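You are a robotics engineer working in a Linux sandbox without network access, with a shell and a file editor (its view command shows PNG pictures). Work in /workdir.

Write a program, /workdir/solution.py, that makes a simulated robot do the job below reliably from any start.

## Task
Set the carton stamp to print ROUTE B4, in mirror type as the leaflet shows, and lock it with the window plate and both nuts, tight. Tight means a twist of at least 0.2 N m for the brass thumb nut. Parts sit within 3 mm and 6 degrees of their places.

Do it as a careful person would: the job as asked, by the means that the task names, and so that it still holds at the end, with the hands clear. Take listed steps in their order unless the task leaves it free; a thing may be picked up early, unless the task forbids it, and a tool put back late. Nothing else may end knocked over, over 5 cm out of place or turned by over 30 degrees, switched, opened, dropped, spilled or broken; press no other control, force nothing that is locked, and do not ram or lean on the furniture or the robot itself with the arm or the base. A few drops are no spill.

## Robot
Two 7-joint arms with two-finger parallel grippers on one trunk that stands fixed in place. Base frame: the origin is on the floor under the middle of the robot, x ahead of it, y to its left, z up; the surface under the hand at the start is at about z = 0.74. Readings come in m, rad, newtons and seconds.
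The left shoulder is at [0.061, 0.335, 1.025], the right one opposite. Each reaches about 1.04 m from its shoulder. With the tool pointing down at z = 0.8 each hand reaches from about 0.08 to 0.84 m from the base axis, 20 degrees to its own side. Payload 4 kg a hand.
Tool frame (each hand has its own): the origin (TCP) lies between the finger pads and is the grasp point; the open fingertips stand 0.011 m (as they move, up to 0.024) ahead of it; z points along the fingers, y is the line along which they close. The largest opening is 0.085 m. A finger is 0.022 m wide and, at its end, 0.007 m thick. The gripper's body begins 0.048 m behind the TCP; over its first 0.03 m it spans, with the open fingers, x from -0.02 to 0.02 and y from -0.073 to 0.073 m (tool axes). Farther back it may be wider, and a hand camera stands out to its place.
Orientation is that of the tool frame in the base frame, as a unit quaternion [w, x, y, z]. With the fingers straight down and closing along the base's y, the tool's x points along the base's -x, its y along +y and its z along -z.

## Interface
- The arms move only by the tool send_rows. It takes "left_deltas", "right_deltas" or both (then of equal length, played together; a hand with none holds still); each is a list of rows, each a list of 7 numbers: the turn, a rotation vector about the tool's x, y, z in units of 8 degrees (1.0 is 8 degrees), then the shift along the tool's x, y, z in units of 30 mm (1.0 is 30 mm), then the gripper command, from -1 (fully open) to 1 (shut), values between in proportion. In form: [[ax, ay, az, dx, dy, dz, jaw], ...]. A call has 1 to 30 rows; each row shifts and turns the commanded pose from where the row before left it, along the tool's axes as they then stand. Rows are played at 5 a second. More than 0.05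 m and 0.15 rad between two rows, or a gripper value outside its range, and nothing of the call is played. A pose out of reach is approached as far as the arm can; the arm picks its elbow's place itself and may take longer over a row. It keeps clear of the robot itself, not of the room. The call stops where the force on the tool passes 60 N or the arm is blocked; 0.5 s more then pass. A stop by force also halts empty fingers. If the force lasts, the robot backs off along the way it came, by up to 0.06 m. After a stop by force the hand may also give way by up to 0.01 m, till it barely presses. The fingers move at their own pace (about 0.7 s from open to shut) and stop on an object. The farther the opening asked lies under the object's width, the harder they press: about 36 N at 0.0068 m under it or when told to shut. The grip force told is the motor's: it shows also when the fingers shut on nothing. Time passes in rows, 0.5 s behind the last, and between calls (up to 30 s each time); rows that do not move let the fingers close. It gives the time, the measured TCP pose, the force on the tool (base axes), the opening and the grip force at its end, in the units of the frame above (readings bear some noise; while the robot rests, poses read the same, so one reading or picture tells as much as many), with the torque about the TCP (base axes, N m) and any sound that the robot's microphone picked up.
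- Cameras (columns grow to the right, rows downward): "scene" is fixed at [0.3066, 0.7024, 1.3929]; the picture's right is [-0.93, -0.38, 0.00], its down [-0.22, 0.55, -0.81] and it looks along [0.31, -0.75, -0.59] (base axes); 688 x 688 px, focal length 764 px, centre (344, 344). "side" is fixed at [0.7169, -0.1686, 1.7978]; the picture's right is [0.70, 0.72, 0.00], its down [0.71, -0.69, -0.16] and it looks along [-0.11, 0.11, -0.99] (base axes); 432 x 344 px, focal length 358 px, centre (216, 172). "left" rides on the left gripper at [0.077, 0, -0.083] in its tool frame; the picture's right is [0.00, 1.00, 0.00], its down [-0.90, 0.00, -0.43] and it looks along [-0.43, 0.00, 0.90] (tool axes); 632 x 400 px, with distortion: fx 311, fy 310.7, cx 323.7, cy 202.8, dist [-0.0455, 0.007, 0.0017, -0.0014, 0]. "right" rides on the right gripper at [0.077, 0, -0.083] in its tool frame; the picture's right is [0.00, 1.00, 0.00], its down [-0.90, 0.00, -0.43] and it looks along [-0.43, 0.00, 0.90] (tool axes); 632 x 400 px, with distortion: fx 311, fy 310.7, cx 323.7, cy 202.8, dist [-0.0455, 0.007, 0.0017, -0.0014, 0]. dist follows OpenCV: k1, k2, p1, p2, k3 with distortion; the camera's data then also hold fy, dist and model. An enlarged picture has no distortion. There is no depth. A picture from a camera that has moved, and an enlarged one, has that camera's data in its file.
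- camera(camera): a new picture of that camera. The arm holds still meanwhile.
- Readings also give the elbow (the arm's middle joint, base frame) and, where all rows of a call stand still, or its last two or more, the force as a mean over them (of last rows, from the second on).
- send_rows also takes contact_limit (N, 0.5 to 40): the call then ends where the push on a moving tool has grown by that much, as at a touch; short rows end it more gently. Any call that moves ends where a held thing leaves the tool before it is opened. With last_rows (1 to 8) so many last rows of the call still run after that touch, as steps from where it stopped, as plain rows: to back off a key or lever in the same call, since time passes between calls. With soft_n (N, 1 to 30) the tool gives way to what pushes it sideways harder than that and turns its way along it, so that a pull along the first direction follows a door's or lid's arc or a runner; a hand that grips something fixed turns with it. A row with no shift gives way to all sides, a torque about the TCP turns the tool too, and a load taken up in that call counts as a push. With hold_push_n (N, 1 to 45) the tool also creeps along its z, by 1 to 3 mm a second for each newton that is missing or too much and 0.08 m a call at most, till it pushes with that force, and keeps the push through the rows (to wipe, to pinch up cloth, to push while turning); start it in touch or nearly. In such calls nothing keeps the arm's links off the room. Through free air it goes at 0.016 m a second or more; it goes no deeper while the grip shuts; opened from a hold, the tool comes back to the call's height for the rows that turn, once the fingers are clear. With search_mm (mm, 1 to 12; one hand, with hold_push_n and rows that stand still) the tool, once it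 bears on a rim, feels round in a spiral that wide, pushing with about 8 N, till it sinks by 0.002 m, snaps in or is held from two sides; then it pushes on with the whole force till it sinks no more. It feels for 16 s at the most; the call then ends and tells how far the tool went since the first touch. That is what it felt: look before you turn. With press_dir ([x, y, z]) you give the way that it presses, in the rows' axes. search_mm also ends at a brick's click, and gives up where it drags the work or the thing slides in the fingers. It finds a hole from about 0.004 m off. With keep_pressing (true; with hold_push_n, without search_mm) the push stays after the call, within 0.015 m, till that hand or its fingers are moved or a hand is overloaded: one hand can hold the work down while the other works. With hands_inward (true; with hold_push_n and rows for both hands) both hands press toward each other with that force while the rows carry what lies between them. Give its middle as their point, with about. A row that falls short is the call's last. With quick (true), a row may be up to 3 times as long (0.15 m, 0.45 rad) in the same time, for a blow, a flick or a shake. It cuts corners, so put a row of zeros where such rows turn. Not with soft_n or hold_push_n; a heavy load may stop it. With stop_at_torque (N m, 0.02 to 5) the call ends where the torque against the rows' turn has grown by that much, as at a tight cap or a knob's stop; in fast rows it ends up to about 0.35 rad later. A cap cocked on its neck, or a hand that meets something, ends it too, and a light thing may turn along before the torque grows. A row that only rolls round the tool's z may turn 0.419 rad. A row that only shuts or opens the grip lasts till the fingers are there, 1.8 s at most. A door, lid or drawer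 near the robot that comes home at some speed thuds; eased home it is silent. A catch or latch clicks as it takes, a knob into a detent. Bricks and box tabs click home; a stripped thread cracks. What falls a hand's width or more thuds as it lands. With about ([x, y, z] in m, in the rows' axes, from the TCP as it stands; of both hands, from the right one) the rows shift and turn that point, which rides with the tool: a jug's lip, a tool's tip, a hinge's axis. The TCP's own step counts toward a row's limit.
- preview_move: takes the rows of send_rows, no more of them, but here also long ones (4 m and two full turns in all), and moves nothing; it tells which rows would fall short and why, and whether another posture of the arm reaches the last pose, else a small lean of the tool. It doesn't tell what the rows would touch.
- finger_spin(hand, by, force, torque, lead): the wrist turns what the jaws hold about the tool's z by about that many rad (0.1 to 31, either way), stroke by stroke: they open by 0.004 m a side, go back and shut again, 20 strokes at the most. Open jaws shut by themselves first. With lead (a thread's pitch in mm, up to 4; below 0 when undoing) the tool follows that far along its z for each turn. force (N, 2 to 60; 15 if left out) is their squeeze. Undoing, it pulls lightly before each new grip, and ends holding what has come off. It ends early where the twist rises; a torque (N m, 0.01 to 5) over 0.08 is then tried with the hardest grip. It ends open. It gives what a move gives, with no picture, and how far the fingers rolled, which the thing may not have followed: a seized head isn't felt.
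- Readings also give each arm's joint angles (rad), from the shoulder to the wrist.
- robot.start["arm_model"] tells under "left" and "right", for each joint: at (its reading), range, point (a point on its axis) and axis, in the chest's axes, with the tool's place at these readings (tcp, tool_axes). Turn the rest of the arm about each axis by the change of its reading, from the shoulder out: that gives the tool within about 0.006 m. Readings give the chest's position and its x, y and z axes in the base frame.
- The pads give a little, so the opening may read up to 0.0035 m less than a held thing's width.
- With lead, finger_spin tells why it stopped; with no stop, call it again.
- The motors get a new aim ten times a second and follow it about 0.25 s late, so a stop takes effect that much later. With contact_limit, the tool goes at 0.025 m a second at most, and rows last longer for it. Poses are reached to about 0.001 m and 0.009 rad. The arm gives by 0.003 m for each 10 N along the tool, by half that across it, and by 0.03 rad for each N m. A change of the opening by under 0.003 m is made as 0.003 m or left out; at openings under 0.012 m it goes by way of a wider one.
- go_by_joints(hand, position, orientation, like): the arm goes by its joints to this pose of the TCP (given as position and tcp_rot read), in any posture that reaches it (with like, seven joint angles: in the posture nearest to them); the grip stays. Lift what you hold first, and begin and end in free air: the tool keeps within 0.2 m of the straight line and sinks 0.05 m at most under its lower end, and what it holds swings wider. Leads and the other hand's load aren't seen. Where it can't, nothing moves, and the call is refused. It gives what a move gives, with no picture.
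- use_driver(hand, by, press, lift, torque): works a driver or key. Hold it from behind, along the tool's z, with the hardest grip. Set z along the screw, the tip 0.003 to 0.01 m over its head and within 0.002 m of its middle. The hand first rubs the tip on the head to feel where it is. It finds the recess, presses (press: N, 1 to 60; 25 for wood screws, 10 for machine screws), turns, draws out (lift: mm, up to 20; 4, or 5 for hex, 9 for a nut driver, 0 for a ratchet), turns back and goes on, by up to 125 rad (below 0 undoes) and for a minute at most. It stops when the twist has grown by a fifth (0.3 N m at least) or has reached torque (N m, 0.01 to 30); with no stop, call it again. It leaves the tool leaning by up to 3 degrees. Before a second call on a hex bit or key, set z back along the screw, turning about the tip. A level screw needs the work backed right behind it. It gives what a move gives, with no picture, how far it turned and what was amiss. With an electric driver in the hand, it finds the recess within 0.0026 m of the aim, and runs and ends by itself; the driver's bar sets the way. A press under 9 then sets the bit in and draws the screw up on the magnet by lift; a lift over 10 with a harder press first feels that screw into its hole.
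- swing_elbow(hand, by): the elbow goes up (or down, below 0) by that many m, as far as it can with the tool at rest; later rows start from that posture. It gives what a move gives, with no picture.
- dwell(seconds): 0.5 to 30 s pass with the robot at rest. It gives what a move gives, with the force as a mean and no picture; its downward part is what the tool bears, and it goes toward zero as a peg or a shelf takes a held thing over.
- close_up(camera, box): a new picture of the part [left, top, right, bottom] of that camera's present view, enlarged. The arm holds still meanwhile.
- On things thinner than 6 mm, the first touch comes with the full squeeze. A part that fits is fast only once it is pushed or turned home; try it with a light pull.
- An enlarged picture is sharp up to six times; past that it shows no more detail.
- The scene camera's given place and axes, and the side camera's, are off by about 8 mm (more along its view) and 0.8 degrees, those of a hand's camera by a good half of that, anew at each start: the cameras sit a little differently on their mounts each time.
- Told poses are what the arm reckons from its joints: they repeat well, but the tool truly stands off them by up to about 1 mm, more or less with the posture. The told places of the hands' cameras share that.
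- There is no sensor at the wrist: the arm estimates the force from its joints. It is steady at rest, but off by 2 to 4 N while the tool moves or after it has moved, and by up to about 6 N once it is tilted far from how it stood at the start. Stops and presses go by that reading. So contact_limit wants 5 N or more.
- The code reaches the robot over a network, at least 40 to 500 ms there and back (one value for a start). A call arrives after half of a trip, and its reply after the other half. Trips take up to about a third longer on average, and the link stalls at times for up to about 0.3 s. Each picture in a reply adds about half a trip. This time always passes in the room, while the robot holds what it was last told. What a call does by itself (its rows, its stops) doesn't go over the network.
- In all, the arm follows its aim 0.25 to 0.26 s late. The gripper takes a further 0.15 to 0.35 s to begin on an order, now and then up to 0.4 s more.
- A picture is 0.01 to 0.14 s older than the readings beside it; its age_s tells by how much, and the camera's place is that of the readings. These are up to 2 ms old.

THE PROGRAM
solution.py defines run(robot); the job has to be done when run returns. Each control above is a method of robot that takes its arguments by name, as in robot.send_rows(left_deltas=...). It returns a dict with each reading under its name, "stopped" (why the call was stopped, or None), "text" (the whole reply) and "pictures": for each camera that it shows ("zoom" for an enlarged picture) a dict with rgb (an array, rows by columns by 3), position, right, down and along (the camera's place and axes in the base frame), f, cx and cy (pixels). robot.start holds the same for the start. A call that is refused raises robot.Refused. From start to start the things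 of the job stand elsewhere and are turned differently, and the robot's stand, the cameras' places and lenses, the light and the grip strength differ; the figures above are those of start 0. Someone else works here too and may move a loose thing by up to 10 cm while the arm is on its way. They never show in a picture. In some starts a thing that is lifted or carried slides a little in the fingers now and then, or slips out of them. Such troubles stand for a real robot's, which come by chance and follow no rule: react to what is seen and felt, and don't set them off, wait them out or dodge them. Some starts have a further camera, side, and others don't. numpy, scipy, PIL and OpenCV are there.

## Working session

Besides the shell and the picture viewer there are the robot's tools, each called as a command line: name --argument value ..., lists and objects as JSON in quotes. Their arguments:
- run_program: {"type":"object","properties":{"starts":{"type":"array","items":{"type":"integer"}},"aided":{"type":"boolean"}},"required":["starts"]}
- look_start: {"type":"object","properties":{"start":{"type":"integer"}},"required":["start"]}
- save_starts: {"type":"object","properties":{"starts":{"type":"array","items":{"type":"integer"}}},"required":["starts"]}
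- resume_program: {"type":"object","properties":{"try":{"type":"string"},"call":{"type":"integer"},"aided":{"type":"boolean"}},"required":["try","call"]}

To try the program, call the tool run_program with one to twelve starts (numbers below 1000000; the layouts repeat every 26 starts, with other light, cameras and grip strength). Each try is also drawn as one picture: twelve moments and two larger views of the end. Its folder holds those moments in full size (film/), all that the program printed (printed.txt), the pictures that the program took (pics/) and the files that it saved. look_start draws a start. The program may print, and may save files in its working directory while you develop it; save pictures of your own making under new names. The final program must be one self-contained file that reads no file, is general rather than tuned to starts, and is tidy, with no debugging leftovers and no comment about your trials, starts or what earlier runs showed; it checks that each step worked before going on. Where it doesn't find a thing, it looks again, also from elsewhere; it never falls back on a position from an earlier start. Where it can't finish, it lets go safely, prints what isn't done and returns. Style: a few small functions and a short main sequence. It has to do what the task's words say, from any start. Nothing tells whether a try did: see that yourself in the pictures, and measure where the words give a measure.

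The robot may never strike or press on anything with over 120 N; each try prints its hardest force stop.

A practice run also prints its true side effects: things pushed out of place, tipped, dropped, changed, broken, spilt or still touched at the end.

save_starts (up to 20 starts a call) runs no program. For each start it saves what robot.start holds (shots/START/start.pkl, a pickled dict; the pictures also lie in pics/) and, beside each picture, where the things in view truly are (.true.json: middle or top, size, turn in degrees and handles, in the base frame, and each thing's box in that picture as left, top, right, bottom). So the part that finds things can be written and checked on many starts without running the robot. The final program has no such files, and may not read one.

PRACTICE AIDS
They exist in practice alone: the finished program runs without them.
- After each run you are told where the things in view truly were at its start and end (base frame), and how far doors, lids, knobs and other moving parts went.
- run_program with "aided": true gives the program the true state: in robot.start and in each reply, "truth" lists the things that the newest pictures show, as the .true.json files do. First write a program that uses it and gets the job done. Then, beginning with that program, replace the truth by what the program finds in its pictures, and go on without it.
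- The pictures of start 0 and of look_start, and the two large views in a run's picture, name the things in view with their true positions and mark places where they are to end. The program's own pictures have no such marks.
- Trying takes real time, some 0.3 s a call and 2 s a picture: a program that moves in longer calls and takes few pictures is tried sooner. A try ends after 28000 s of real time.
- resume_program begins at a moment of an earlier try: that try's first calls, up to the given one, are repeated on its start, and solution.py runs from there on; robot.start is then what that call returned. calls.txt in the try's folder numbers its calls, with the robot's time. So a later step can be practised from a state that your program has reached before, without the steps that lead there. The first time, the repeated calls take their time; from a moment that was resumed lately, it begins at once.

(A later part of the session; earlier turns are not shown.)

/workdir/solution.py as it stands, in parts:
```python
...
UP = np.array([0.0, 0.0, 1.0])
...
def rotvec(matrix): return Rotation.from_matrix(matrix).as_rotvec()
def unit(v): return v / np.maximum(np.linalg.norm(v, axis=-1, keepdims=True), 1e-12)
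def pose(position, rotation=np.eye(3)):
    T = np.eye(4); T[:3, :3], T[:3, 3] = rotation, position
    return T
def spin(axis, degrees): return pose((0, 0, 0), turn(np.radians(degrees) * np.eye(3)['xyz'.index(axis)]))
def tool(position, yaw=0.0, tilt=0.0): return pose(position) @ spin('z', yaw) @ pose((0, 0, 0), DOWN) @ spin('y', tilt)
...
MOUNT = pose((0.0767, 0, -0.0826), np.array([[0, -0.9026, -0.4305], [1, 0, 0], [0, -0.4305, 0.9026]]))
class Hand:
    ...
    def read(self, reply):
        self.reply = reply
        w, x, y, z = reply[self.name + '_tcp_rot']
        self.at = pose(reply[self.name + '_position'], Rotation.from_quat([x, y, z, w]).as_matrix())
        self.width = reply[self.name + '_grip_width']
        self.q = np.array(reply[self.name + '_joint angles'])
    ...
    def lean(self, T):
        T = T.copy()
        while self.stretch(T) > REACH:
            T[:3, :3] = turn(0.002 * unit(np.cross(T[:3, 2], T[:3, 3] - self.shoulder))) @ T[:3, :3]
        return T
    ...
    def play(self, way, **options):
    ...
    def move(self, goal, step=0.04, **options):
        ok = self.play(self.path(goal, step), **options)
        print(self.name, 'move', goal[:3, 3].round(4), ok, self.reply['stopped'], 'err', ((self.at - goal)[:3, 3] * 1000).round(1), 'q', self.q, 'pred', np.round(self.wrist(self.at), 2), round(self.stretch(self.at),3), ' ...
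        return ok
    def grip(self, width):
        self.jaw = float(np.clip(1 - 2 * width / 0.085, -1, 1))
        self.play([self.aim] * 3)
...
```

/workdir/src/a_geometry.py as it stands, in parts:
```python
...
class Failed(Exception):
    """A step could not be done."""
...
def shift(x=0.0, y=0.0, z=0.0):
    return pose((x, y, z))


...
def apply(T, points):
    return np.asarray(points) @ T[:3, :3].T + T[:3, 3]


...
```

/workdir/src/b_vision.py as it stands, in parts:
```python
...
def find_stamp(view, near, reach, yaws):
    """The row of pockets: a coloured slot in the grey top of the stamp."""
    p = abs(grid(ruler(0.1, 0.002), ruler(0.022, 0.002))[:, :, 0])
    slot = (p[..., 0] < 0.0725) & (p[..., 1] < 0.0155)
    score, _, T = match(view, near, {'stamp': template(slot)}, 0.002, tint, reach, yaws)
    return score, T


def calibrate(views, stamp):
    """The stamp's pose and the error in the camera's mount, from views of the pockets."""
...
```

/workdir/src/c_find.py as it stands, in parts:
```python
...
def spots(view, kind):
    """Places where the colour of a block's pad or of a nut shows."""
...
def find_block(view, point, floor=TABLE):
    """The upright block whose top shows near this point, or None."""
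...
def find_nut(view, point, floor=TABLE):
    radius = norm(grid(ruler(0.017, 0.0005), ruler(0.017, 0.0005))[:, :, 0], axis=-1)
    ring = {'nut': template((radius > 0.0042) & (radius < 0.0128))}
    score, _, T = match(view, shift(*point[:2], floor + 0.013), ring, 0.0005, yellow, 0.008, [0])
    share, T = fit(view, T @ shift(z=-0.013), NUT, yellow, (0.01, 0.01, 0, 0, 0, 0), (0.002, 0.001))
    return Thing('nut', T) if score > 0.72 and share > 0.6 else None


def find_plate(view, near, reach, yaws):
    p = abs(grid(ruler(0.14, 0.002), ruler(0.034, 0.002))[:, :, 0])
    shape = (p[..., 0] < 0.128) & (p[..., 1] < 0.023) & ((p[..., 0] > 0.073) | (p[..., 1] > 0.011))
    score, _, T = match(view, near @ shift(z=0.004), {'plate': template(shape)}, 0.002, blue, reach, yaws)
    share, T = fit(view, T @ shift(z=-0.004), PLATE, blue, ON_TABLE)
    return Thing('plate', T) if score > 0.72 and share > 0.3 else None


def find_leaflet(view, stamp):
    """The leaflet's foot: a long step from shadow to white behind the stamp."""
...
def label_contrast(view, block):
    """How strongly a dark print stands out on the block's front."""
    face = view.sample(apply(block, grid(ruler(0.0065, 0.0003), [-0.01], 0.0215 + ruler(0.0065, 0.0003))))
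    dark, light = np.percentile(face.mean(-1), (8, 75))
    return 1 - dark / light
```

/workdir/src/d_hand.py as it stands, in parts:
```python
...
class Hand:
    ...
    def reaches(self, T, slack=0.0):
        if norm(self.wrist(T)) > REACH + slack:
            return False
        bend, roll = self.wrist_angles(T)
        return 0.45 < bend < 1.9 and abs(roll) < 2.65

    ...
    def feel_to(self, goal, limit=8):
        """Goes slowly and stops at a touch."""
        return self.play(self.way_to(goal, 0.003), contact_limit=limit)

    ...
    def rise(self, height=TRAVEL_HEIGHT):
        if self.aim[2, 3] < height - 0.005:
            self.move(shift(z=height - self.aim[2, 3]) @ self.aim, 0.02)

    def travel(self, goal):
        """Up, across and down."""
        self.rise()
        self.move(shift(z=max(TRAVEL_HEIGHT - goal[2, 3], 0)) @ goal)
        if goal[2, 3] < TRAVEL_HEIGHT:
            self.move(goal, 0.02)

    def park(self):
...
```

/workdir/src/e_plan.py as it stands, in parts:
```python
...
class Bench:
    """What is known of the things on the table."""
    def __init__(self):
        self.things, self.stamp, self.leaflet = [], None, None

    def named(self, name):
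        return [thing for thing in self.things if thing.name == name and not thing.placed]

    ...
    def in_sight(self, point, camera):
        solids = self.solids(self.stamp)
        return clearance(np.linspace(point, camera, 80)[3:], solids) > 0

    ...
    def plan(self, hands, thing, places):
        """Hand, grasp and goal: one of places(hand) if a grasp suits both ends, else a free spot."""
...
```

```bash
cd /workdir && cat > src/f_job.py <<'EOF'
# ---------------------------------------------------------------- the job

SURVEY = [((0.67, 0.17, 1.06), 25), ((0.53, 0.10, 1.04), 15)]
FURTHER_SURVEY = [((0.62, 0.02, 1.04), 25), ((0.72, 0.30, 1.04), 30), ((0.50, 0.30, 1.02), 10)]
CALIBRATION = [((0, 0.03, 0.08), 270, 0), ((0, 0.07, 0.16), 180, 20), ((0, -0.05, 0.10), 180, 15),
               ((0, 0.0, 0.07), 90, 0), ((-0.01, 0.03, 0.16), 90, -10), ((-0.02, 0.04, 0.08), 30, 0)]
HOVER = shift(z=0.09)


class Job:
    def __init__(self, robot):
        self.robot, self.bench = robot, Bench()
        self.hands = [Hand(robot, 'left'), Hand(robot, 'right')]
        self.held = None

    def use(self, hand):
        """Gets the other hand out of the way."""
        self.hands[hand is self.hands[0]].park()

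    def overviews(self, hand, poses):
        self.use(hand)
        for position, tilt in poses:
            hand.grip(0.085)
            hand.travel(tool(np.multiply(position, (1, hand.side, 1)), 180, tilt))
            yield hand.look()

    def get_ready(self):
        """Each arm measures the stamp, and on it its own camera's mount; then the parts are looked for."""
        for hand in self.hands:
            for view in self.overviews(hand, SURVEY[:1] + FURTHER_SURVEY):
                score, stamp = find_stamp(view, shift(0.65, 0, STAMP_TOP) @ spin('z', -90), 0.3, range(-40, 41, 4))
                if score > 0.7:
                    break
            else:
                raise Failed('the stamp is not in sight')
            hand.white = hand.white * np.median(view.rgb.reshape(-1, 3), 0)
            views = []
            for offset, yaw, tilt in CALIBRATION:
                hand.move(tool(stamp[:3, 3] + np.multiply(offset, (1, hand.side, 1)), yaw * hand.side, tilt))
                views.append(hand.look(stamp[:3, 3], 0.11))
            hand.stamp, hand.correction = calibrate(views, stamp)
            self.bench.stamp = hand.stamp
            for view in self.overviews(hand, SURVEY):
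                self.scan(hand, view)

    def scan(self, hand, view, near=None):
        """Notes the things in a view, each from an enlarged picture; gives those that were seen."""
        bench, seen = self.bench, []
        if near is None:
            self.scan_large(hand, view)
        for kind, find in (('block', find_block), ('nut', find_nut)):
            for point in spots(view, kind):
                wanted = near is None or norm(point - near) < 0.14
                fresh = all(norm(point[:2] - thing.pose[:2, 3]) > 0.015 for thing in seen)
                if wanted and fresh and bench.in_sight(point + 0.006 * UP, view.pose[:3, 3]):
                    thing = find(hand.look(point), point)
                    if thing:
                        seen.append(thing)
                        bench.note(thing)
        return seen

    def scan_large(self, hand, view):
        bench = self.bench
        score, leaflet = find_leaflet(view, hand.stamp)
        if score > bench.leaflet_score:
            bench.leaflet_score, bench.leaflet = score, leaflet
        if not any(thing.name == 'plate' and thing.placed for thing in bench.things):
            plate = find_plate(view, hand.stamp @ shift(z=PLATE_REST - STAMP_TOP), 0.3, range(-45, 46, 3))
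            if plate:
                bench.note(plate)

    def locate(self, name, goal):
        """The nearest thing of this name; where none is known, it is looked for from several places."""
        looks = ((hand, view) for poses in (SURVEY, FURTHER_SURVEY) for hand in self.hands
                 for view in self.overviews(hand, poses))
        while not self.bench.named(name):
            look = next(looks, None)
            if look is None:
                raise Failed(f'{name} is not in sight')
            self.scan(*look)
        return min(self.bench.named(name), key=lambda thing: gap(thing.pose, goal)[0])

    def find_front(self, block):
        """An O looks the same upside down; only its front bears a label."""
        options = []
        for hand, half_turn, aside in itertools.product(self.hands, (0, 180), (0, 25, -25, 50, -50)):
            face = block.pose @ spin('z', half_turn)
            T = hand.lean(face @ spin('z', 90 + aside) @ tool((-0.04, 0, TRAVEL_HEIGHT - TABLE)))
            label, camera = apply(face, (0, -0.012, 0.018)), (T @ MOUNT)[:3, 3]
            if hand.reaches(T) and self.bench.in_sight(label, camera):
                options.append((unit(camera - label) @ -face[:3, 1] + T[2, 2] * -1, hand, T, half_turn))
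        for _, hand, T, half_turn in sorted(options, key=lambda option: -option[0])[:4]:
            self.use(hand)
            hand.travel(T)
            view = hand.look(apply(block.pose, (0, 0, 0.025)))
            seen = find_block(view, block.pose[:3, 3])
            if not seen or seen.name != 'O':
                self.bench.things.remove(block)
                return
            face = seen.pose @ spin('z', 180 * (gap(seen.pose, block.pose @ spin('z', half_turn))[1] > 90))
            contrast = label_contrast(view, face)
            note('label', half_turn, contrast)
            if not 0.2 < contrast < 0.35:
                block.pose, block.front_known = face @ spin('z', 180 * (contrast < 0.3)), True
                return
        raise Failed('the label of the O cannot be made out')

    def look_again(self, hand, thing):
        """Looks from above the thing; gives it as now seen, or None if it has gone from there."""
        view = hand.look()
        if thing.name == 'plate':
            seen = [plate for plate in [find_plate(view, thing.pose, 0.03, range(-10, 11, 2))] if plate]
            for plate in seen:
                self.bench.note(plate)
        else:
            seen = self.scan(hand, view, thing.pose[:3, 3])
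        if thing in self.bench.things:
            self.bench.things.remove(thing)
        for now in seen:
            if now.name == thing.name and gap(now.pose, thing.pose)[0] < 0.008:
                if now.name == 'nut':
                    now.pose[:3, :3] = thing.pose[:3, :3]
                if gap(now.pose, thing.pose)[1] < 6:
                    return now
        return None

    def pick(self, name, places):
        """One try at taking a thing; gives hand, grasp, goal and whether the goal is final."""
        thing = self.locate(name, places(self.hands[0])[0])
        if name == 'O' and not thing.front_known:
            return self.find_front(thing)
        hand, grasp, goal, final = self.bench.plan(self.hands, thing, places)
        note('plan', name, hand.name, final, grasp.cost, thing.pose[:3, 3])
        self.use(hand)
        hand.grip(grasp.opening)
        hand.travel(HOVER @ thing.pose @ grasp.closing)
        thing = self.look_again(hand, thing)
        if thing is None:
            note('gone', name)
            return None
        target = thing.pose @ grasp.closing
        hand.move(shift(z=0.04) @ target, 0.02)
        hand.feel_to(target, 10)
        if hand.at[2, 3] < target[2, 3] + 0.003:
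            hand.grip(0)
        note('gripped', name, hand.width, (hand.at - target)[:3, 3] * 1000, hand.stopped)
        if abs(hand.width - grasp.width + 0.0005) > 0.002:
            hand.grip(grasp.opening)
            hand.rise()
            self.bench.things.remove(thing)
            return None
        self.held = hand, thing, grasp
        squared = thing.pose @ grasp.closing @ inv(grasp.holding)
        self.in_hand = inv(hand.at) @ squared
        self.check_hold('grip')
        hand.rise()
        self.check_hold('lift')
        return hand, grasp, goal, final

    def check_hold(self, tag):
        hand, thing, grasp = self.held
        T = hand.at @ self.in_hand
        if thing.name == 'plate':
            share, now = fit(hand.look(), T, PLATE, blue, (0.003, 0.001, 0.001, 0.02, 0.02, 0.01))
        elif thing.name == 'nut':
            share, now = fit(hand.look(T[:3, 3] + 0.01 * UP), T, NUT, yellow, (0.003, 0.003, 0, 0, 0, 0))
        else:
            share, now = fit(hand.look(T[:3, 3] + 0.02 * UP), T, PAD, orange, (0.003, 0.003, 0, 0, 0, 0.02))
        d = inv(T) @ now
        note('hold', tag, thing.name, hand.width, share, d[:3, 3] * 1000, np.degrees(rotvec(d)))
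        self.in_hand = inv(hand.at) @ now

    def seat(self, hand, goal, free):
        """Lowers the held thing from free above the goal; feels for the way in where it meets a rim."""
        target = goal @ inv(self.in_hand)
        hand.move(shift(z=free + 0.004) @ target, 0.01)
        hand.feel_to(shift(z=-0.003) @ target)
        note('touch', (hand.at - target)[:3, 3] * 1000)
        return target

    def search(self, hand):
        hand.play([hand.aim] * 2, hold_push_n=7, search_mm=3, press_dir=(-hand.aim[2, :3]).tolist())
        hand.aim = hand.at

    def release(self):
        hand, thing, grasp = self.held
        thing.pose = hand.at @ self.in_hand
        hand.grip(grasp.width + 0.01)
        self.held = None
        hand.rise()
        return thing

    def fetch(self, name, places):
        """Brings a thing over one of its places, by way of a free spot if no grasp suits both ends."""
        for _ in range(10):
            picked = self.pick(name, places)
            if picked:
                hand, grasp, goal, final = picked
                hand.travel(shift(z=0.04) @ goal @ grasp.holding)
                self.check_hold('over')
                if hand.width < grasp.width - 0.004:
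                    raise Failed('lost')
                if final:
                    return hand, goal
                self.seat(hand, goal, 0.005)
                self.release().pose = goal
        raise Failed(f'{name} could not be picked up')

    def set_type(self, index):
        def pocket(hand):
            return [hand.stamp @ shift((3 - index) * POCKET_PITCH, 0, -POCKET_DEPTH)]

        hand, goal = self.fetch(TEXT[index], pocket)
        target = self.seat(hand, goal, POCKET_DEPTH)
        if hand.at[2, 3] > target[2, 3] + 0.004:
            self.search(hand)
            note('searched', (hand.at - target)[:3, 3] * 1000, hand.stopped)
        thing = self.release()
        seen = find_block(hand.look(apply(goal, (0, 0, 0.03))), goal[:3, 3], goal[2, 3])
        note('set', seen and (seen.name, gap(seen.pose, goal)))
        thing.pose, thing.placed = goal, True

    def lay_plate(self):
        hand, goal = self.fetch('plate', lambda hand: [hand.stamp @ shift(z=0.002)])
        target = self.seat(hand, goal, 0.024)
        if hand.at[2, 3] > target[2, 3] + 0.016:
            self.search(hand)
            note('searched', (hand.at - target)[:3, 3] * 1000, hand.stopped)
        thing = self.release()
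        thing.pose, thing.placed = goal, True
        share, now = fit(hand.look(), goal, PLATE, blue, (0.003, 0.003, 0.005, 0.05, 0.05, 0.02))
        note('plate', share, (inv(goal) @ now)[:3, 3] * 1000, np.degrees(rotvec(inv(goal) @ now)))

    def screw_nut(self, side):
        def stud(hand):
            return [hand.stamp @ shift(STUD_X * side, 0, STUD_TOP) @ spin('z', yaw) for yaw in range(0, 360, 30)]

        hand, goal = self.fetch('nut', stud)
        target = self.seat(hand, goal, 0.002)
        self.search(hand)
        note('searched', (hand.at - target)[:3, 3] * 1000, hand.stopped)
        for _ in range(6):
            reply = self.robot.finger_spin(hand=hand.name, by=25, lead=1.25, torque=0.45)
            hand.read(reply)
            note('spin', (hand.at - target)[:3, 3] * 1000, hand.stopped, reply.get('fingers rolled'))
            if hand.stopped:
                break
        hand.jaw = 0.1
        thing = self.release()
        thing.pose, thing.placed = shift(z=-0.008) @ goal, True
        seen = find_nut(hand.look(apply(goal, (0, 0, 0.005))), goal[:3, 3], goal[2, 3] - 0.008)
        note('nut', seen and gap(seen.pose, thing.pose)[0])


def run(robot):
    job = Job(robot)
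    job.get_ready()
    for index in range(len(TEXT)):
        job.set_type(index)
    job.lay_plate()
    for side in (1, -1):
        job.screw_nut(side)
    for hand in job.hands:
        hand.park()
EOF
sed -i 's/self.things, self.stamp, self.leaflet = \[\], None, None/self.things, self.stamp, self.leaflet, self.leaflet_score = [], None, None, 0.6/' src/e_plan.py
cat > src/z_dev.py <<'EOF'


import pickle, traceback, time as _time
_LOG = []
_F = open('dev.txt', 'w')
_R = {'t': 0, 'n': 0, 'truth': None}
def _fmt(x):
    if isinstance(x, (float, np.floating)): return '%.4g' % x
    if isinstance(x, np.ndarray): return np.array2string(x, precision=3 if abs(x).max() < 1 and len(x) == 3 and x[2] > 0.7 else 1, suppress_small=True)
    if isinstance(x, (tuple, list)): return '(' + ' '.join(map(_fmt, x)) + ')'
    return str(x).replace('stopped in ', '')[:90]
def note(*a):
    _F.write('#%d t%.0f ' % (_R['n'], _R['t']) + ' '.join(map(_fmt, a)) + '\n'); _F.flush()
    _LOG.append(('note', _R['n'], a))
class _Spy:
    def __init__(self, robot): self._r = robot; self.start = robot.start
    def __getattr__(self, name):
        f = getattr(self._r, name)
        def g(**k):
            r = f(**k); _R['n'] += 1; _R['t'] = r.get('t', _R['t'])
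            _LOG.append((name, _R['n'], {a: b for a, b in k.items()}, {a: b for a, b in r.items() if a != 'pictures'}, {c: {a: b for a, b in p.items() if a != 'rgb'} for c, p in r.get('pictures', {}).items()}))
            if 'pictures' in r and 'zoom' in r['pictures']: _PICS[_R['n']] = cv2.imencode('.png', r['pictures']['zoom']['rgb'])[1]
            s = r.get('stopped')
            if s and 'changed by as much' not in s and 'sank' not in s and 'twist' not in s: note('STOP', name, s)
            return r
        return g
_PICS = {}
_run = run
_Job = Job
class Job(_Job):
    def __init__(self, robot):
        _Job.__init__(self, robot); _R['job'] = self
def run(robot):
    try:
        _run(_Spy(robot))
    except Exception:
        note('CRASH'); _F.write(traceback.format_exc()); _F.flush(); print(traceback.format_exc()[-300:])
    finally:
        j = _R['job']
        pickle.dump(dict(log=_LOG, pics=_PICS, cal={h.name: (h.white, h.correction, h.stamp) for h in j.hands}), open('log.pkl', 'wb'))
EOF
cat > build.sh <<'EOF'
#!/bin/sh
cd /workdir; cat src/[a-y]_*.py > solution.py; [ "$1" = final ] || cat src/z_dev.py >> solution.py; python -m py_compile solution.py; rm -rf __pycache__; wc -l solution.py
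EOF
chmod +x build.sh; ./build.sh
```

```text
950 solution.py
```

run_program --starts '[0]' --aided true

```text
start 0: the program ran to its end; ended at 143 s after 100 calls; force stops 0; side effects: none; picture: runs/013_start0/film.png
truly, at the start (base frame, m): letter r block middle [0.757, 0.256, 0.758], turned 67.0 degrees; letter o block middle [0.566, -0.081, 0.758], turned -172.0 degrees; letter u block middle [0.575, -0.205, 0.758], turned -36.0 degrees; letter t block middle [0.505, 0.314, 0.758], turned 169.0 degrees; letter e block middle [0.798, -0.314, 0.758], turned 180.0 degrees; letter b block middle [0.571, 0.135, 0.758], turned 108.0 degrees; figure four block middle [0.546, -0.016, 0.758], turned -115.0 degrees; window plate middle [0.795, -0.03, 0.757], turned -90.0 degrees; brass thumb nut middle [0.496, 0.164, 0.746], turned -94.0 degrees; brass thumb nut middle [0.499, -0.194, 0.746], turned 141.0 degrees; figure seven block middle [0.635, -0.29, 0.758], turned -95.0 degrees; carton stamp middle [0.665, -0.03, 0.795], turned -90.0 degrees; figure two block middle [0.675, 0.17, 0.758], turned -96.0 degrees
truly, at the end (base frame, m): letter r block middle [0.791, 0.158, 0.749], turned -7.0 degrees; letter o block middle [0.566, -0.081, 0.758], turned -172.0 degrees; letter u block middle [0.575, -0.205, 0.758], turned -36.0 degrees; letter t block middle [0.505, 0.314, 0.758], turned 169.0 degrees; letter e block middle [0.798, -0.314, 0.758], turned 180.0 degrees; letter b block middle [0.571, 0.135, 0.758], turned 108.0 degrees; figure four block middle [0.546, -0.016, 0.758], turned -115.0 degrees; window plate middle [0.795, -0.03, 0.757], turned -90.0 degrees; brass thumb nut middle [0.496, 0.164, 0.746], turned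 -94.0 degrees; brass thumb nut middle [0.499, -0.194, 0.746], turned 141.0 degrees; carton stamp middle [0.665, -0.03, 0.795], turned -90.0 degrees; figure seven block middle [0.635, -0.29, 0.758], turned -95.0 degrees; figure two block middle [0.675, 0.17, 0.758], turned -96.0 degrees; leaflet middle [0.97, -0.057, 0.873], turned -90.0 degrees; letter a block middle [0.753, 0.169, 0.758], turned -89.0 degrees
", line 905, in run
    job.set_type(index)
    ~~~~~~~~~~~~^^^^^^^
  File "solution.py", line 859, in set_type
    hand, goal = self.fetch(TEXT[index], pocket)
                 ~~~~~~~~~~^^^^^^^^^^^^^^^^^^^^^
  File "solution.py", line 848, in fetch
    raise Failed('lost')
<run_path>.Failed: lost
```

```bash
cd /workdir; cat $(ls -d runs/* | tail -1)/dev.txt
```

```text
#82 t102 plan R left True 0.36 [0.759 0.255 0.74 ]
#92 t128 gripped R 0.02 [-0.   0.   0.4] None
#93 t128 hold grip R 0.02 0.625 [-0.1 -0.4  0. ] [ 0.  0. -1.]
#95 t131 hold lift R 0.02 0.7188 [ 0.5 -0.3  0. ] [ 0.  -0.   0.2]
#96 t133 STOP send_rows row 4 (left hand): the held thing left the tool; the commanded pose is now the measured on
#100 t142 hold over R 0 0 [ 0.  -3.6  0. ] [-0.   0.   0.3]
#100 t142 CRASH
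Traceback (most recent call last):
  File "solution.py", line 945, in run
    _run(_Spy(robot))
    ~~~~^^^^^^^^^^^^^
  File "solution.py", line 905, in run
    job.set_type(index)
    ~~~~~~~~~~~~^^^^^^^
  File "solution.py", line 859, in set_type
    hand, goal = self.fetch(TEXT[index], pocket)
                 ~~~~~~~~~~^^^^^^^^^^^^^^^^^^^^^
  File "solution.py", line 848, in fetch
    raise Failed('lost')
<run_path>.Failed: lost
```

```bash
cd /workdir && ls && cat build.sh && cat src/a_geometry.py src/b_vision.py
```

```text
CAL.pkl
E.pkl
G.pkl
a.txt
b.txt
body.py
build.sh
data.py
dump.py
e0.npy
fing.pkl
kin.py
lay.py
lib0.py
lib1.py
m.png
meas.py
mont.py
p1.py
pics
runs
shots
solution.py
src
start0
t1.py
t2.py
t3.py
t4.py
t5.py
t6.py
t7.py
t8.py
tmp
v1.py
v2.py
v3.py
v4.py
#!/bin/sh
cd /workdir; cat src/[a-y]_*.py > solution.py; [ "$1" = final ] || cat src/z_dev.py >> solution.py; python -m py_compile solution.py; rm -rf __pycache__; wc -l solution.py
"""Sets the carton stamp to print ROUTE B4 and locks it with the window plate and two nuts.

Lengths are in m. A pose is a 4 x 4 matrix in the base frame. A loose thing has its origin
in the middle of its underside, the stamp in the middle of its top.
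"""
import functools
import itertools
from dataclasses import dataclass

import cv2
import numpy as np
from numpy.linalg import inv, norm
from scipy.optimize import least_squares
from scipy.spatial import ConvexHull
from scipy.spatial.transform import Rotation

TEXT = 'ROUTEB4'
TABLE, STAMP_TOP, PLATE_REST = 0.74, 0.824, 0.754
POCKET_PITCH, POCKET_DEPTH, STUD_X, STUD_TOP = 0.021, 0.010, 0.112, 0.016
UP = np.array([0.0, 0.0, 1.0])
DOWN = np.diag([-1.0, 1.0, -1.0, 1.0])


class Failed(Exception):
    """A step could not be done."""


# ---------------------------------------------------------------- geometry

def unit(v):
    return v / np.maximum(norm(v, axis=-1, keepdims=True), 1e-12)


def pose(position=(0, 0, 0), turn=(0, 0, 0)):
    T = np.eye(4)
    T[:3, :3], T[:3, 3] = cv2.Rodrigues(np.array(turn, float))[0], position
    return T


def shift(x=0.0, y=0.0, z=0.0):
    return pose((x, y, z))


def spin(axis, degrees):
    return pose(turn=np.radians(degrees) * np.eye(3)['xyz'.index(axis)])


def tool(position, yaw=0.0, tilt=0.0):
    """Fingers down. At yaw 0 the camera is on the robot's side; tilt lifts the camera."""
    return pose(position) @ spin('z', yaw) @ DOWN @ spin('y', tilt)


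def rotvec(T):
    return Rotation.from_matrix(T[:3, :3]).as_rotvec()


def apply(T, points):
    return np.asarray(points) @ T[:3, :3].T + T[:3, 3]


def gap(A, B):
    """Distance and angle in degrees between two poses."""
    return norm(A[:3, 3] - B[:3, 3]), np.degrees(norm(rotvec(inv(A) @ B)))


def grid(xs, ys, zs=(0.0,)):
    return np.stack(np.meshgrid(xs, ys, zs, indexing='ij'), -1)


# ---------------------------------------------------------------- pictures

def orange(rgb):
    return rgb[..., 0] - rgb[..., 1]


def yellow(rgb):
    return rgb[..., 1] - rgb[..., 2]


def blue(rgb):
    return rgb[..., 2] - rgb[..., 0]


def brown(rgb):
    return -rgb[..., 2]


def tint(rgb):
    return np.minimum(abs(blue(rgb)) / (rgb.mean(-1) + 0.1), 0.4)


class View:
    """A picture, balanced so that the table is about white, with the pose of its camera."""

    def __init__(self, picture, white, correction):
        self.rgb = cv2.GaussianBlur((picture['rgb'] / white).astype(np.float32), (0, 0), 0.8)
        self.pose = pose(picture['position'])
        self.pose[:3, :3] = np.c_[picture['right'], picture['down'], picture['along']]
        self.pose = self.pose @ correction
        self.f, self.centre = picture['f'], np.array([picture['cx'], picture['cy']]) - 0.5

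    def sample(self, points):
        """The colours at these points; nan outside the picture."""
        p = apply(inv(self.pose), points)
        pixels = (p[..., :2] / np.maximum(p[..., 2:], 1e-3) * self.f + self.centre).astype(np.float32)
        colours = cv2.remap(self.rgb, pixels.reshape(len(p), -1, 2), None, cv2.INTER_LINEAR,
                            borderValue=(np.nan,) * 3)
        return colours.reshape(p.shape)

    def patch(self, T, half_x, half_y, step):
        """The xy plane of T as seen square on, with the points that it shows."""
        points = apply(T, grid(ruler(half_x, step), ruler(half_y, step))[:, :, 0])
        return np.nan_to_num(self.sample(points), nan=1.0), points

    def covers(self, point):
        return np.isfinite(self.sample(point + grid(*[(-0.015, 0.015)] * 2))).all()


def ruler(half, step):
    return np.arange(-round(half / step), round(half / step) + 1) * step


def match(view, T, templates, step, colour, reach, yaws):
    """Score, name and pose of the template that best fits the xy plane of T, turned and shifted."""
    best = -1.0, None, T
    size = next(iter(templates.values())).shape
    half = (np.array(size) - 1) // 2
    for yaw in yaws:
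        turned = T @ spin('z', yaw)
        rgb, points = view.patch(turned, *(half * step + reach), step)
        image = colour(rgb)
        variance = cv2.blur(image * image, size[::-1]) - cv2.blur(image, size[::-1]) ** 2
        contrast = np.sqrt(variance[half[0]:-half[0], half[1]:-half[1]] + 0.03 ** 2)
        for name, template in templates.items():
            scores = cv2.matchTemplate(image, template, cv2.TM_CCORR) / contrast
            i, j = np.unravel_index(scores.argmax(), scores.shape)
            if scores[i, j] > best[0]:
                best = scores[i, j], name, pose(points[i + half[0], j + half[1]], rotvec(turned))
    return best


def template(image):
    return ((image - image.mean()) / image.std() / image.size).astype(np.float32)


def rectangle(half_x, half_y, low, high, x=0.0, inward=1, count=8):
    """An outline: rows of x, y, the way into the coloured side, and the wall's foot and top."""
    rows = []
    for k, side in itertools.product(np.linspace(-0.75, 0.75, count), (1, -1)):
        rows.append((x + side * half_x, k * half_y, -side * inward, 0, low, high))
        rows.append((x + k * half_x, side * half_y, 0, -side * inward, low, high))
    return np.array(rows)


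def circle(radius, z, inward=1):
    return np.array([(radius * np.cos(a), radius * np.sin(a), -inward * np.cos(a), -inward * np.sin(a), z, z)
                     for a in np.radians(np.arange(0, 360, 10))])


def edges(view, T, outline, colour, reach):
    """Points of the outline, and for each the plane through the camera that holds its edge."""
    camera = inv(view.pose) @ T
    inward = np.c_[outline[:, 2:4], np.zeros(len(outline))]
    along = np.cross(inward, UP)
    wall_seen = ((inv(camera)[:2, 3] - outline[:, :2]) * outline[:, 2:4]).sum(1) < 0
    points = np.c_[outline[:, :2], np.where(wall_seen, outline[:, 4], outline[:, 5])]
    steps = np.linspace(-reach, reach, 41)
    lines = points[:, None] + steps[:, None] * inward[:, None]
    profile = np.mean([colour(view.sample(apply(T, lines + k * along[:, None])))
                       for k in ruler(0.001, 0.0005)], 0)
    rise = np.nan_to_num(profile[:, 4:] - profile[:, :-4])
    peak = rise.argmax(1)
    weight = np.maximum(rise - 0.6 * rise.max(1, keepdims=True), 0) + 1e-9
    weight *= abs(np.arange(37) - peak[:, None]) < 8
    found = points + (weight @ steps[2:-2] / weight.sum(1))[:, None] * inward
    planes = unit(np.cross(apply(camera, found), along @ camera[:3, :3].T))
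    clear = (rise.max(1) > 0.02) & (peak > 0) & (peak < 36) & np.isfinite(profile).all(1)
    return points[clear], planes[clear]


def solve(misses, spread, scale):
    """The robust least squares solution; spread tells how far each unknown may plausibly go."""
    spread = np.array(spread, float)
    free = spread > 0

    def full(x):
        values = np.zeros(len(spread))
        values[free] = x * spread[free]
        return values

    def residuals(x):
        miss = misses(full(x)) / scale
        return np.r_[miss / (1 + miss * miss) ** 0.25, 0.5 * x]

    return full(least_squares(residuals, np.zeros(free.sum()), method='lm', diff_step=1e-4).x)


def fit(view, T, outline, colour, spread, reaches=(0.004, 0.002, 0.001)):
    """Moves T till the outline lies on the colour's edges; also gives the share that does."""
    for reach in reaches:
        points, planes = edges(view, T, outline, colour, reach)
        camera = inv(view.pose) @ T

        def misses(x):
            return (apply(camera @ pose(x[:3], x[3:]), points) * planes).sum(1)

        x = solve(misses, spread, reach / 6)
        T = T @ pose(x[:3], x[3:])
    return (abs(misses(x)) < 0.0005).sum() / len(outline), T


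POCKETS = np.vstack([rectangle(0.0095, 0.0155, 0, 0, POCKET_PITCH * k, count=6) for k in range(-3, 4)])
ON_TABLE = (0.01, 0.01, 0, 0, 0, 0.2)


def find_stamp(view, near, reach, yaws):
    """The row of pockets: a coloured slot in the grey top of the stamp."""
    p = abs(grid(ruler(0.1, 0.002), ruler(0.022, 0.002))[:, :, 0])
    slot = (p[..., 0] < 0.0725) & (p[..., 1] < 0.0155)
    score, _, T = match(view, near, {'stamp': template(slot)}, 0.002, tint, reach, yaws)
    return score, T


def calibrate(views, stamp):
    """The stamp's pose and the error in the camera's mount, from views of the pockets."""
    seen = []
    for view in views:
        T = max((find_stamp(view, stamp @ shift(z=z), 0.03, range(-4, 5, 2)) for z in ruler(0.02, 0.004)),
                key=lambda found: found[0])[1]
        share, T = fit(view, T, POCKETS, brown, (0.01, 0.01, 0.01, 0.02, 0.02, 0.05), (0.006, 0.003, 0.001))
        if share > 0.5:
            seen.append((inv(view.pose), *edges(view, T, POCKETS, brown, 0.001)))
    if len(seen) < len(views) - 1:
        raise Failed('the pockets of the stamp are not seen clearly')

    def misses(x):
        T, mount = stamp @ pose(x[:3], x[3:6]), inv(pose(x[6:9], x[9:]))
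        return np.concatenate([(apply(mount @ camera @ T, points) * planes).sum(1)
                               for camera, points, planes in seen])

    x = solve(misses, (0.02, 0.02, 0, 0, 0, 0.05) + (0.003,) * 3 + (0.005,) * 3, 0.0005)
    return stamp @ pose(x[:3], x[3:6]), pose(x[6:9], x[9:])
```

```bash
cd /workdir && cat src/c_find.py src/d_hand.py
```

```text
@dataclass(eq=False)
class Thing:
    name: str
    pose: np.ndarray
    placed: bool = False
    front_known: bool = False


GLYPHS = {  # The strokes of the mirrored type, in mm.
    'R': [(5.3, -7), (5.3, 7), (0.5, 7), (-1.8, 5), (-1.8, 2), (1, 0), (5.3, 0), (1, -1), (-4.5, -7.3)],
    'O': [(5.9 * np.cos(a), 7 * np.sin(a)) for a in np.linspace(0, 2 * np.pi, 17)],
    'U': [(-5.7, 7), (-5.7, -3), (-3.5, -6.3), (0, -7), (3.5, -6.3), (5.7, -3), (5.7, 7)],
    'T': [(-6, 7), (6, 7), (0, 7), (0, -7)],
    'E': [(-3.5, 7), (3.6, 7), (3.6, 0), (-3.4, 0), (3.6, 0), (3.6, -7), (-3.8, -7)],
    'B': [(4.4, 0.3), (0, 0.3), (-2.5, 1.8), (-3, 4.5), (-1, 7), (4.4, 7), (4.4, -7), (-1, -7),
          (-3.8, -6), (-4.6, -3), (-2, 0)],
    '4': [(-2.6, -7), (-2.6, 7), (4.7, -1.8), (-4.5, -1.8)],
    '7': [(3, 7), (-3.5, 7), (2, -7)],
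    '2': [(3.8, 5), (1, 7), (-1.8, 6), (-2.7, 2.8), (-1, -1), (3, -7), (-4.2, -7)],
    'A': [(-5.5, -7.3), (0, 6.8), (5.5, -7.3), (3, -2.3), (-3, -2.3)],
}
PAD = rectangle(0.0085, 0.0097, 0.032, 0.0336)
NUT = np.vstack([circle(0.0128, 0.013), circle(0.0042, 0.013, inward=-1)])
PLATE = np.vstack([rectangle(0.128, 0.023, 0, 0.006, count=12),
                   rectangle(0.073, 0.01125, 0, 0.006, inward=-1, count=12)])


def type_face(strokes):
    image = np.zeros((245, 245), np.uint8)
    image[122 - 85:122 + 86, 122 - 97:122 + 98] = 255
    cv2.polylines(image, [np.int32(np.array(strokes)[:, ::-1] * 10 + 122)], False, 0, 36)
    return template(cv2.resize(cv2.blur(image, (9, 9)), (49, 49), interpolation=cv2.INTER_AREA))


FACES = {name: type_face(strokes) for name, strokes in GLYPHS.items()}


def spots(view, kind):
    """Places where the colour of a block's pad or of a nut shows."""
    rgb, points = view.patch(shift(0.65, 0, TABLE + (0.034 if kind == 'block' else 0.01)), 0.4, 0.62, 0.002)
    warm = -blue(rgb)
    hue = orange(rgb) / np.maximum(warm, 1e-3)
    if kind == 'block':
        mask = (orange(rgb) > 0.2) & (hue > 0.53) & (hue < 0.95)
    else:
        mask = (warm > 0.52 * rgb[..., 0] + 0.04) & (hue < 0.4)
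    mass = cv2.GaussianBlur(mask.astype(np.float32), (0, 0), 3.5)
    crowd = cv2.blur((warm > 0.2 * rgb[..., 0] + 0.04).astype(np.float32), (27, 27))
    peaks = (mass > 0.1) & (mass == cv2.dilate(mass, np.ones((11, 11)))) & (crowd < 0.6)
    return points[peaks]


def find_block(view, point, floor=TABLE):
    """The upright block whose top shows near this point, or None."""
    lift = shift(z=0.0348)
    T = match(view, shift(*point[:2], floor) @ lift, FACES, 0.0005, orange, 0.006, range(0, 360, 8))[2]
    for _ in range(2):
        T = fit(view, T @ inv(lift), PAD, orange, ON_TABLE, (0.002, 0.001))[1]
        score, name, T = match(view, T @ lift, FACES, 0.0005, orange, 0.001, (0, 90, 180, 270))
    share, T = fit(view, T @ inv(lift), PAD, orange, ON_TABLE, (0.002, 0.001))
    return Thing(name, T) if score > 0.72 and share > 0.6 else None


def find_nut(view, point, floor=TABLE):
    radius = norm(grid(ruler(0.017, 0.0005), ruler(0.017, 0.0005))[:, :, 0], axis=-1)
    ring = {'nut': template((radius > 0.0042) & (radius < 0.0128))}
    score, _, T = match(view, shift(*point[:2], floor + 0.013), ring, 0.0005, yellow, 0.008, [0])
    share, T = fit(view, T @ shift(z=-0.013), NUT, yellow, (0.01, 0.01, 0, 0, 0, 0), (0.002, 0.001))
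    return Thing('nut', T) if score > 0.72 and share > 0.6 else None


def find_plate(view, near, reach, yaws):
    p = abs(grid(ruler(0.14, 0.002), ruler(0.034, 0.002))[:, :, 0])
    shape = (p[..., 0] < 0.128) & (p[..., 1] < 0.023) & ((p[..., 0] > 0.073) | (p[..., 1] > 0.011))
    score, _, T = match(view, near @ shift(z=0.004), {'plate': template(shape)}, 0.002, blue, reach, yaws)
    share, T = fit(view, T @ shift(z=-0.004), PLATE, blue, ON_TABLE)
    return Thing('plate', T) if score > 0.72 and share > 0.3 else None


def find_leaflet(view, stamp):
    """The leaflet's foot: a long step from shadow to white behind the stamp."""
    p = grid(ruler(0.22, 0.002), ruler(0.008, 0.002))[:, :, 0]
    step = {'leaflet': template(np.sign(p[..., 1]) * (abs(p[..., 0]) < 0.2))}
    behind = stamp @ shift(0, 0.22, TABLE - STAMP_TOP)
    score, _, T = match(view, behind, step, 0.002, lambda rgb: rgb[..., 2], 0.15, range(-10, 11))
    return score, T


def label_contrast(view, block):
    """How strongly a dark print stands out on the block's front."""
    face = view.sample(apply(block, grid(ruler(0.0065, 0.0003), [-0.01], 0.0215 + ruler(0.0065, 0.0003))))
    dark, light = np.percentile(face.mean(-1), (8, 75))
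    return 1 - dark / light


# ---------------------------------------------------------------- the arms

MOUNT = pose((0.0767, 0, -0.0826)) @ spin('y', -25.5) @ spin('z', 90)
TOOL_LENGTH, REACH, TRAVEL_HEIGHT = 0.3095, 0.727, 0.93
HOME_JOINTS = (-0.4, 0.45, -0.5, 1.6, 0.25, 1.2, 0.9)


def fingertip(width):
    """How far the fingertips stand ahead of the TCP at this opening."""
    return np.sqrt(0.0575 ** 2 - (width / 2 - 0.0057) ** 2) - 0.033


def swing_and_twist(T):
    swing = unit(np.cross(-UP, T[:3, 2])) * np.arccos(np.clip(-T[2, 2], -1, 1))
    level = pose(turn=-swing) @ T @ DOWN
    return swing, np.arctan2(level[1, 0], level[0, 0])


class Hand:
    """One arm with its gripper and its camera."""

    def __init__(self, robot, name):
        self.robot, self.name, self.side = robot, name, 1 if name == 'left' else -1
        self.shoulder = np.array(robot.start['chest position']) + (0.06, 0.33 * self.side, 0)
        self.white = np.median(robot.start['pictures'][name]['rgb'].reshape(-1, 3), 0)
        self.correction, self.stamp, self.jaw = np.eye(4), None, -1.0
        self.read(robot.start)

    def read(self, reply):
        w, x, y, z = reply[self.name + '_tcp_rot']
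        self.at = pose(reply[self.name + '_position'], Rotation.from_quat([x, y, z, w]).as_rotvec())
        self.aim, self.calls, self.stopped = self.at, 0, reply.get('stopped')
        self.width, self.joints = reply[self.name + '_grip_width'], reply[self.name + '_joint angles']

    def wrist(self, T):
        return T[:3, 3] - TOOL_LENGTH * T[:3, 2] - self.shoulder

    def lean(self, T):
        """T, leaned away from the shoulder as far as is needed to reach it."""
        for _ in range(400):
            if norm(self.wrist(T)) <= REACH:
                break
            axis = unit(np.cross(T[:3, 2], T[:3, 3] - self.shoulder))
            T = T @ pose(turn=0.002 * axis @ T[:3, :3])
        return T

    def wrist_angles(self, T):
        """The last two joints' angles at T, with the elbow up and a little out."""
        length, out = norm(self.wrist(T)), unit(self.wrist(T))
        sag = np.arccos(np.clip((length ** 2 + 0.3143 ** 2 - 0.4208 ** 2) / (2 * length * 0.3143), -1, 1))
        elbow = UP + (0, 0.3 * self.side, 0)
        forearm = (out * np.cos(sag) - unit(elbow - out * (elbow @ out)) * np.sin(sag)) @ T[:3, :3]
        return np.arccos(forearm[2]), -self.side * np.arctan2(forearm[1], forearm[0])

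    def reaches(self, T, slack=0.0):
        if norm(self.wrist(T)) > REACH + slack:
            return False
        bend, roll = self.wrist_angles(T)
        return 0.45 < bend < 1.9 and abs(roll) < 2.65

    def way_to(self, goal, step):
        """A straight way that turns the tool in the direction that its last joint allows."""
        (swing0, twist0), (swing1, twist1) = swing_and_twist(self.aim), swing_and_twist(goal)
        start, line, ways = self.aim[:3, 3], goal[:3, 3] - self.aim[:3, 3], []
        for twist in (twist1 - twist0 + np.pi) % (2 * np.pi) + np.array([-1, -3, 1]) * np.pi:
            count = int(max(norm(line) / step, (abs(twist) + norm(swing1 - swing0)) / 0.12)) + 1
            way = [self.lean(pose(start + k * line, swing0 + k * (swing1 - swing0))
                             @ pose(turn=(twist0 + k * twist) * UP) @ DOWN)
                   for k in np.arange(1, count + 1) / count]
            rolls = np.unwrap([self.joints[6]] + [self.wrist_angles(T)[1] for T in way])
            ways.append((abs(rolls[-1]), way))
        return min(ways, key=lambda option: option[0])[1]

    def play(self, way, **options):
        """Sends the poses as rows; tells whether the tool got to the last one."""
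        for first in range(0, len(way), 30):
            poses, calls = [self.aim] + way[first:first + 30], self.calls + 1
            steps = [inv(a) @ b for a, b in zip(poses, poses[1:])]
            rows = [np.r_[np.degrees(rotvec(d)) / 8, d[:3, 3] / 0.03, self.jaw].tolist() for d in steps]
            self.read(self.robot.send_rows(**{self.name + '_deltas': rows}, **options))
            distance, angle = gap(poses[-1], self.at)
            if self.stopped or distance > 0.005 or angle > 1.7:
                return False
            # The readings scatter round the commanded pose, so they correct it only in part.
            off, weight = inv(poses[-1]) @ self.at, 1 / min(calls, 5)
            self.aim, self.calls = poses[-1] @ pose(weight * off[:3, 3], weight * rotvec(off)), calls
        return True

    def feel_to(self, goal, limit=8):
        """Goes slowly and stops at a touch."""
        return self.play(self.way_to(goal, 0.003), contact_limit=limit)

    def move(self, goal, step=0.035):
        for _ in range(3):
            way = self.way_to(goal, step)
            if self.play(way + way[-1:]):
                return
        raise Failed(f'the {self.name} hand did not get where it was sent ({self.stopped or "out of reach"})')

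    def rise(self, height=TRAVEL_HEIGHT):
        if self.aim[2, 3] < height - 0.005:
            self.move(shift(z=height - self.aim[2, 3]) @ self.aim, 0.02)

    def travel(self, goal):
        """Up, across and down."""
        self.rise()
        self.move(shift(z=max(TRAVEL_HEIGHT - goal[2, 3], 0)) @ goal)
        if goal[2, 3] < TRAVEL_HEIGHT:
            self.move(goal, 0.02)

    def park(self):
        home = tool((0.42, 0.39 * self.side, 0.98), 90 * self.side)
        if gap(self.at, home)[0] > 0.01:
            self.travel(home)
        if abs(np.subtract(self.joints, HOME_JOINTS)).max() > 1.2:
            x, y, z, w = Rotation.from_matrix(home[:3, :3]).as_quat().tolist()
            self.read(self.robot.go_by_joints(hand=self.name, position=home[:3, 3].tolist(),
                                              orientation=[w, x, y, z], like=list(HOME_JOINTS)))

    def grip(self, width):
        jaw = float(np.clip(1 - 2 * width / 0.085, -1, 1))
        if jaw != self.jaw:
            self.jaw = jaw
            self.play([self.aim] * 3)

    def look(self, point=None, half=0.03):
        """The whole view, or an enlarged one of the surroundings of a point."""
        box = np.array([0, 0, 632, 400])
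        if point is not None:
            p = apply(inv(self.at @ MOUNT @ self.correction), point + grid(*[(-half, half)] * 2).reshape(-1, 3))
            pixels = np.clip(311 * p[:, :2] / np.maximum(p[:, 2:], 0.01) + (323, 202), 0, (632, 400))
            size = np.clip(np.ptp(pixels, axis=0), (106, 68), (632, 400))
            corner = np.clip((pixels.min(0) + pixels.max(0) - size) / 2, 0, (632, 400) - size)
            box = np.r_[corner, corner + size].astype(int)
        picture = self.robot.close_up(camera=self.name, box=box.tolist())['pictures']['zoom']
        return View(picture, self.white, self.correction)
```

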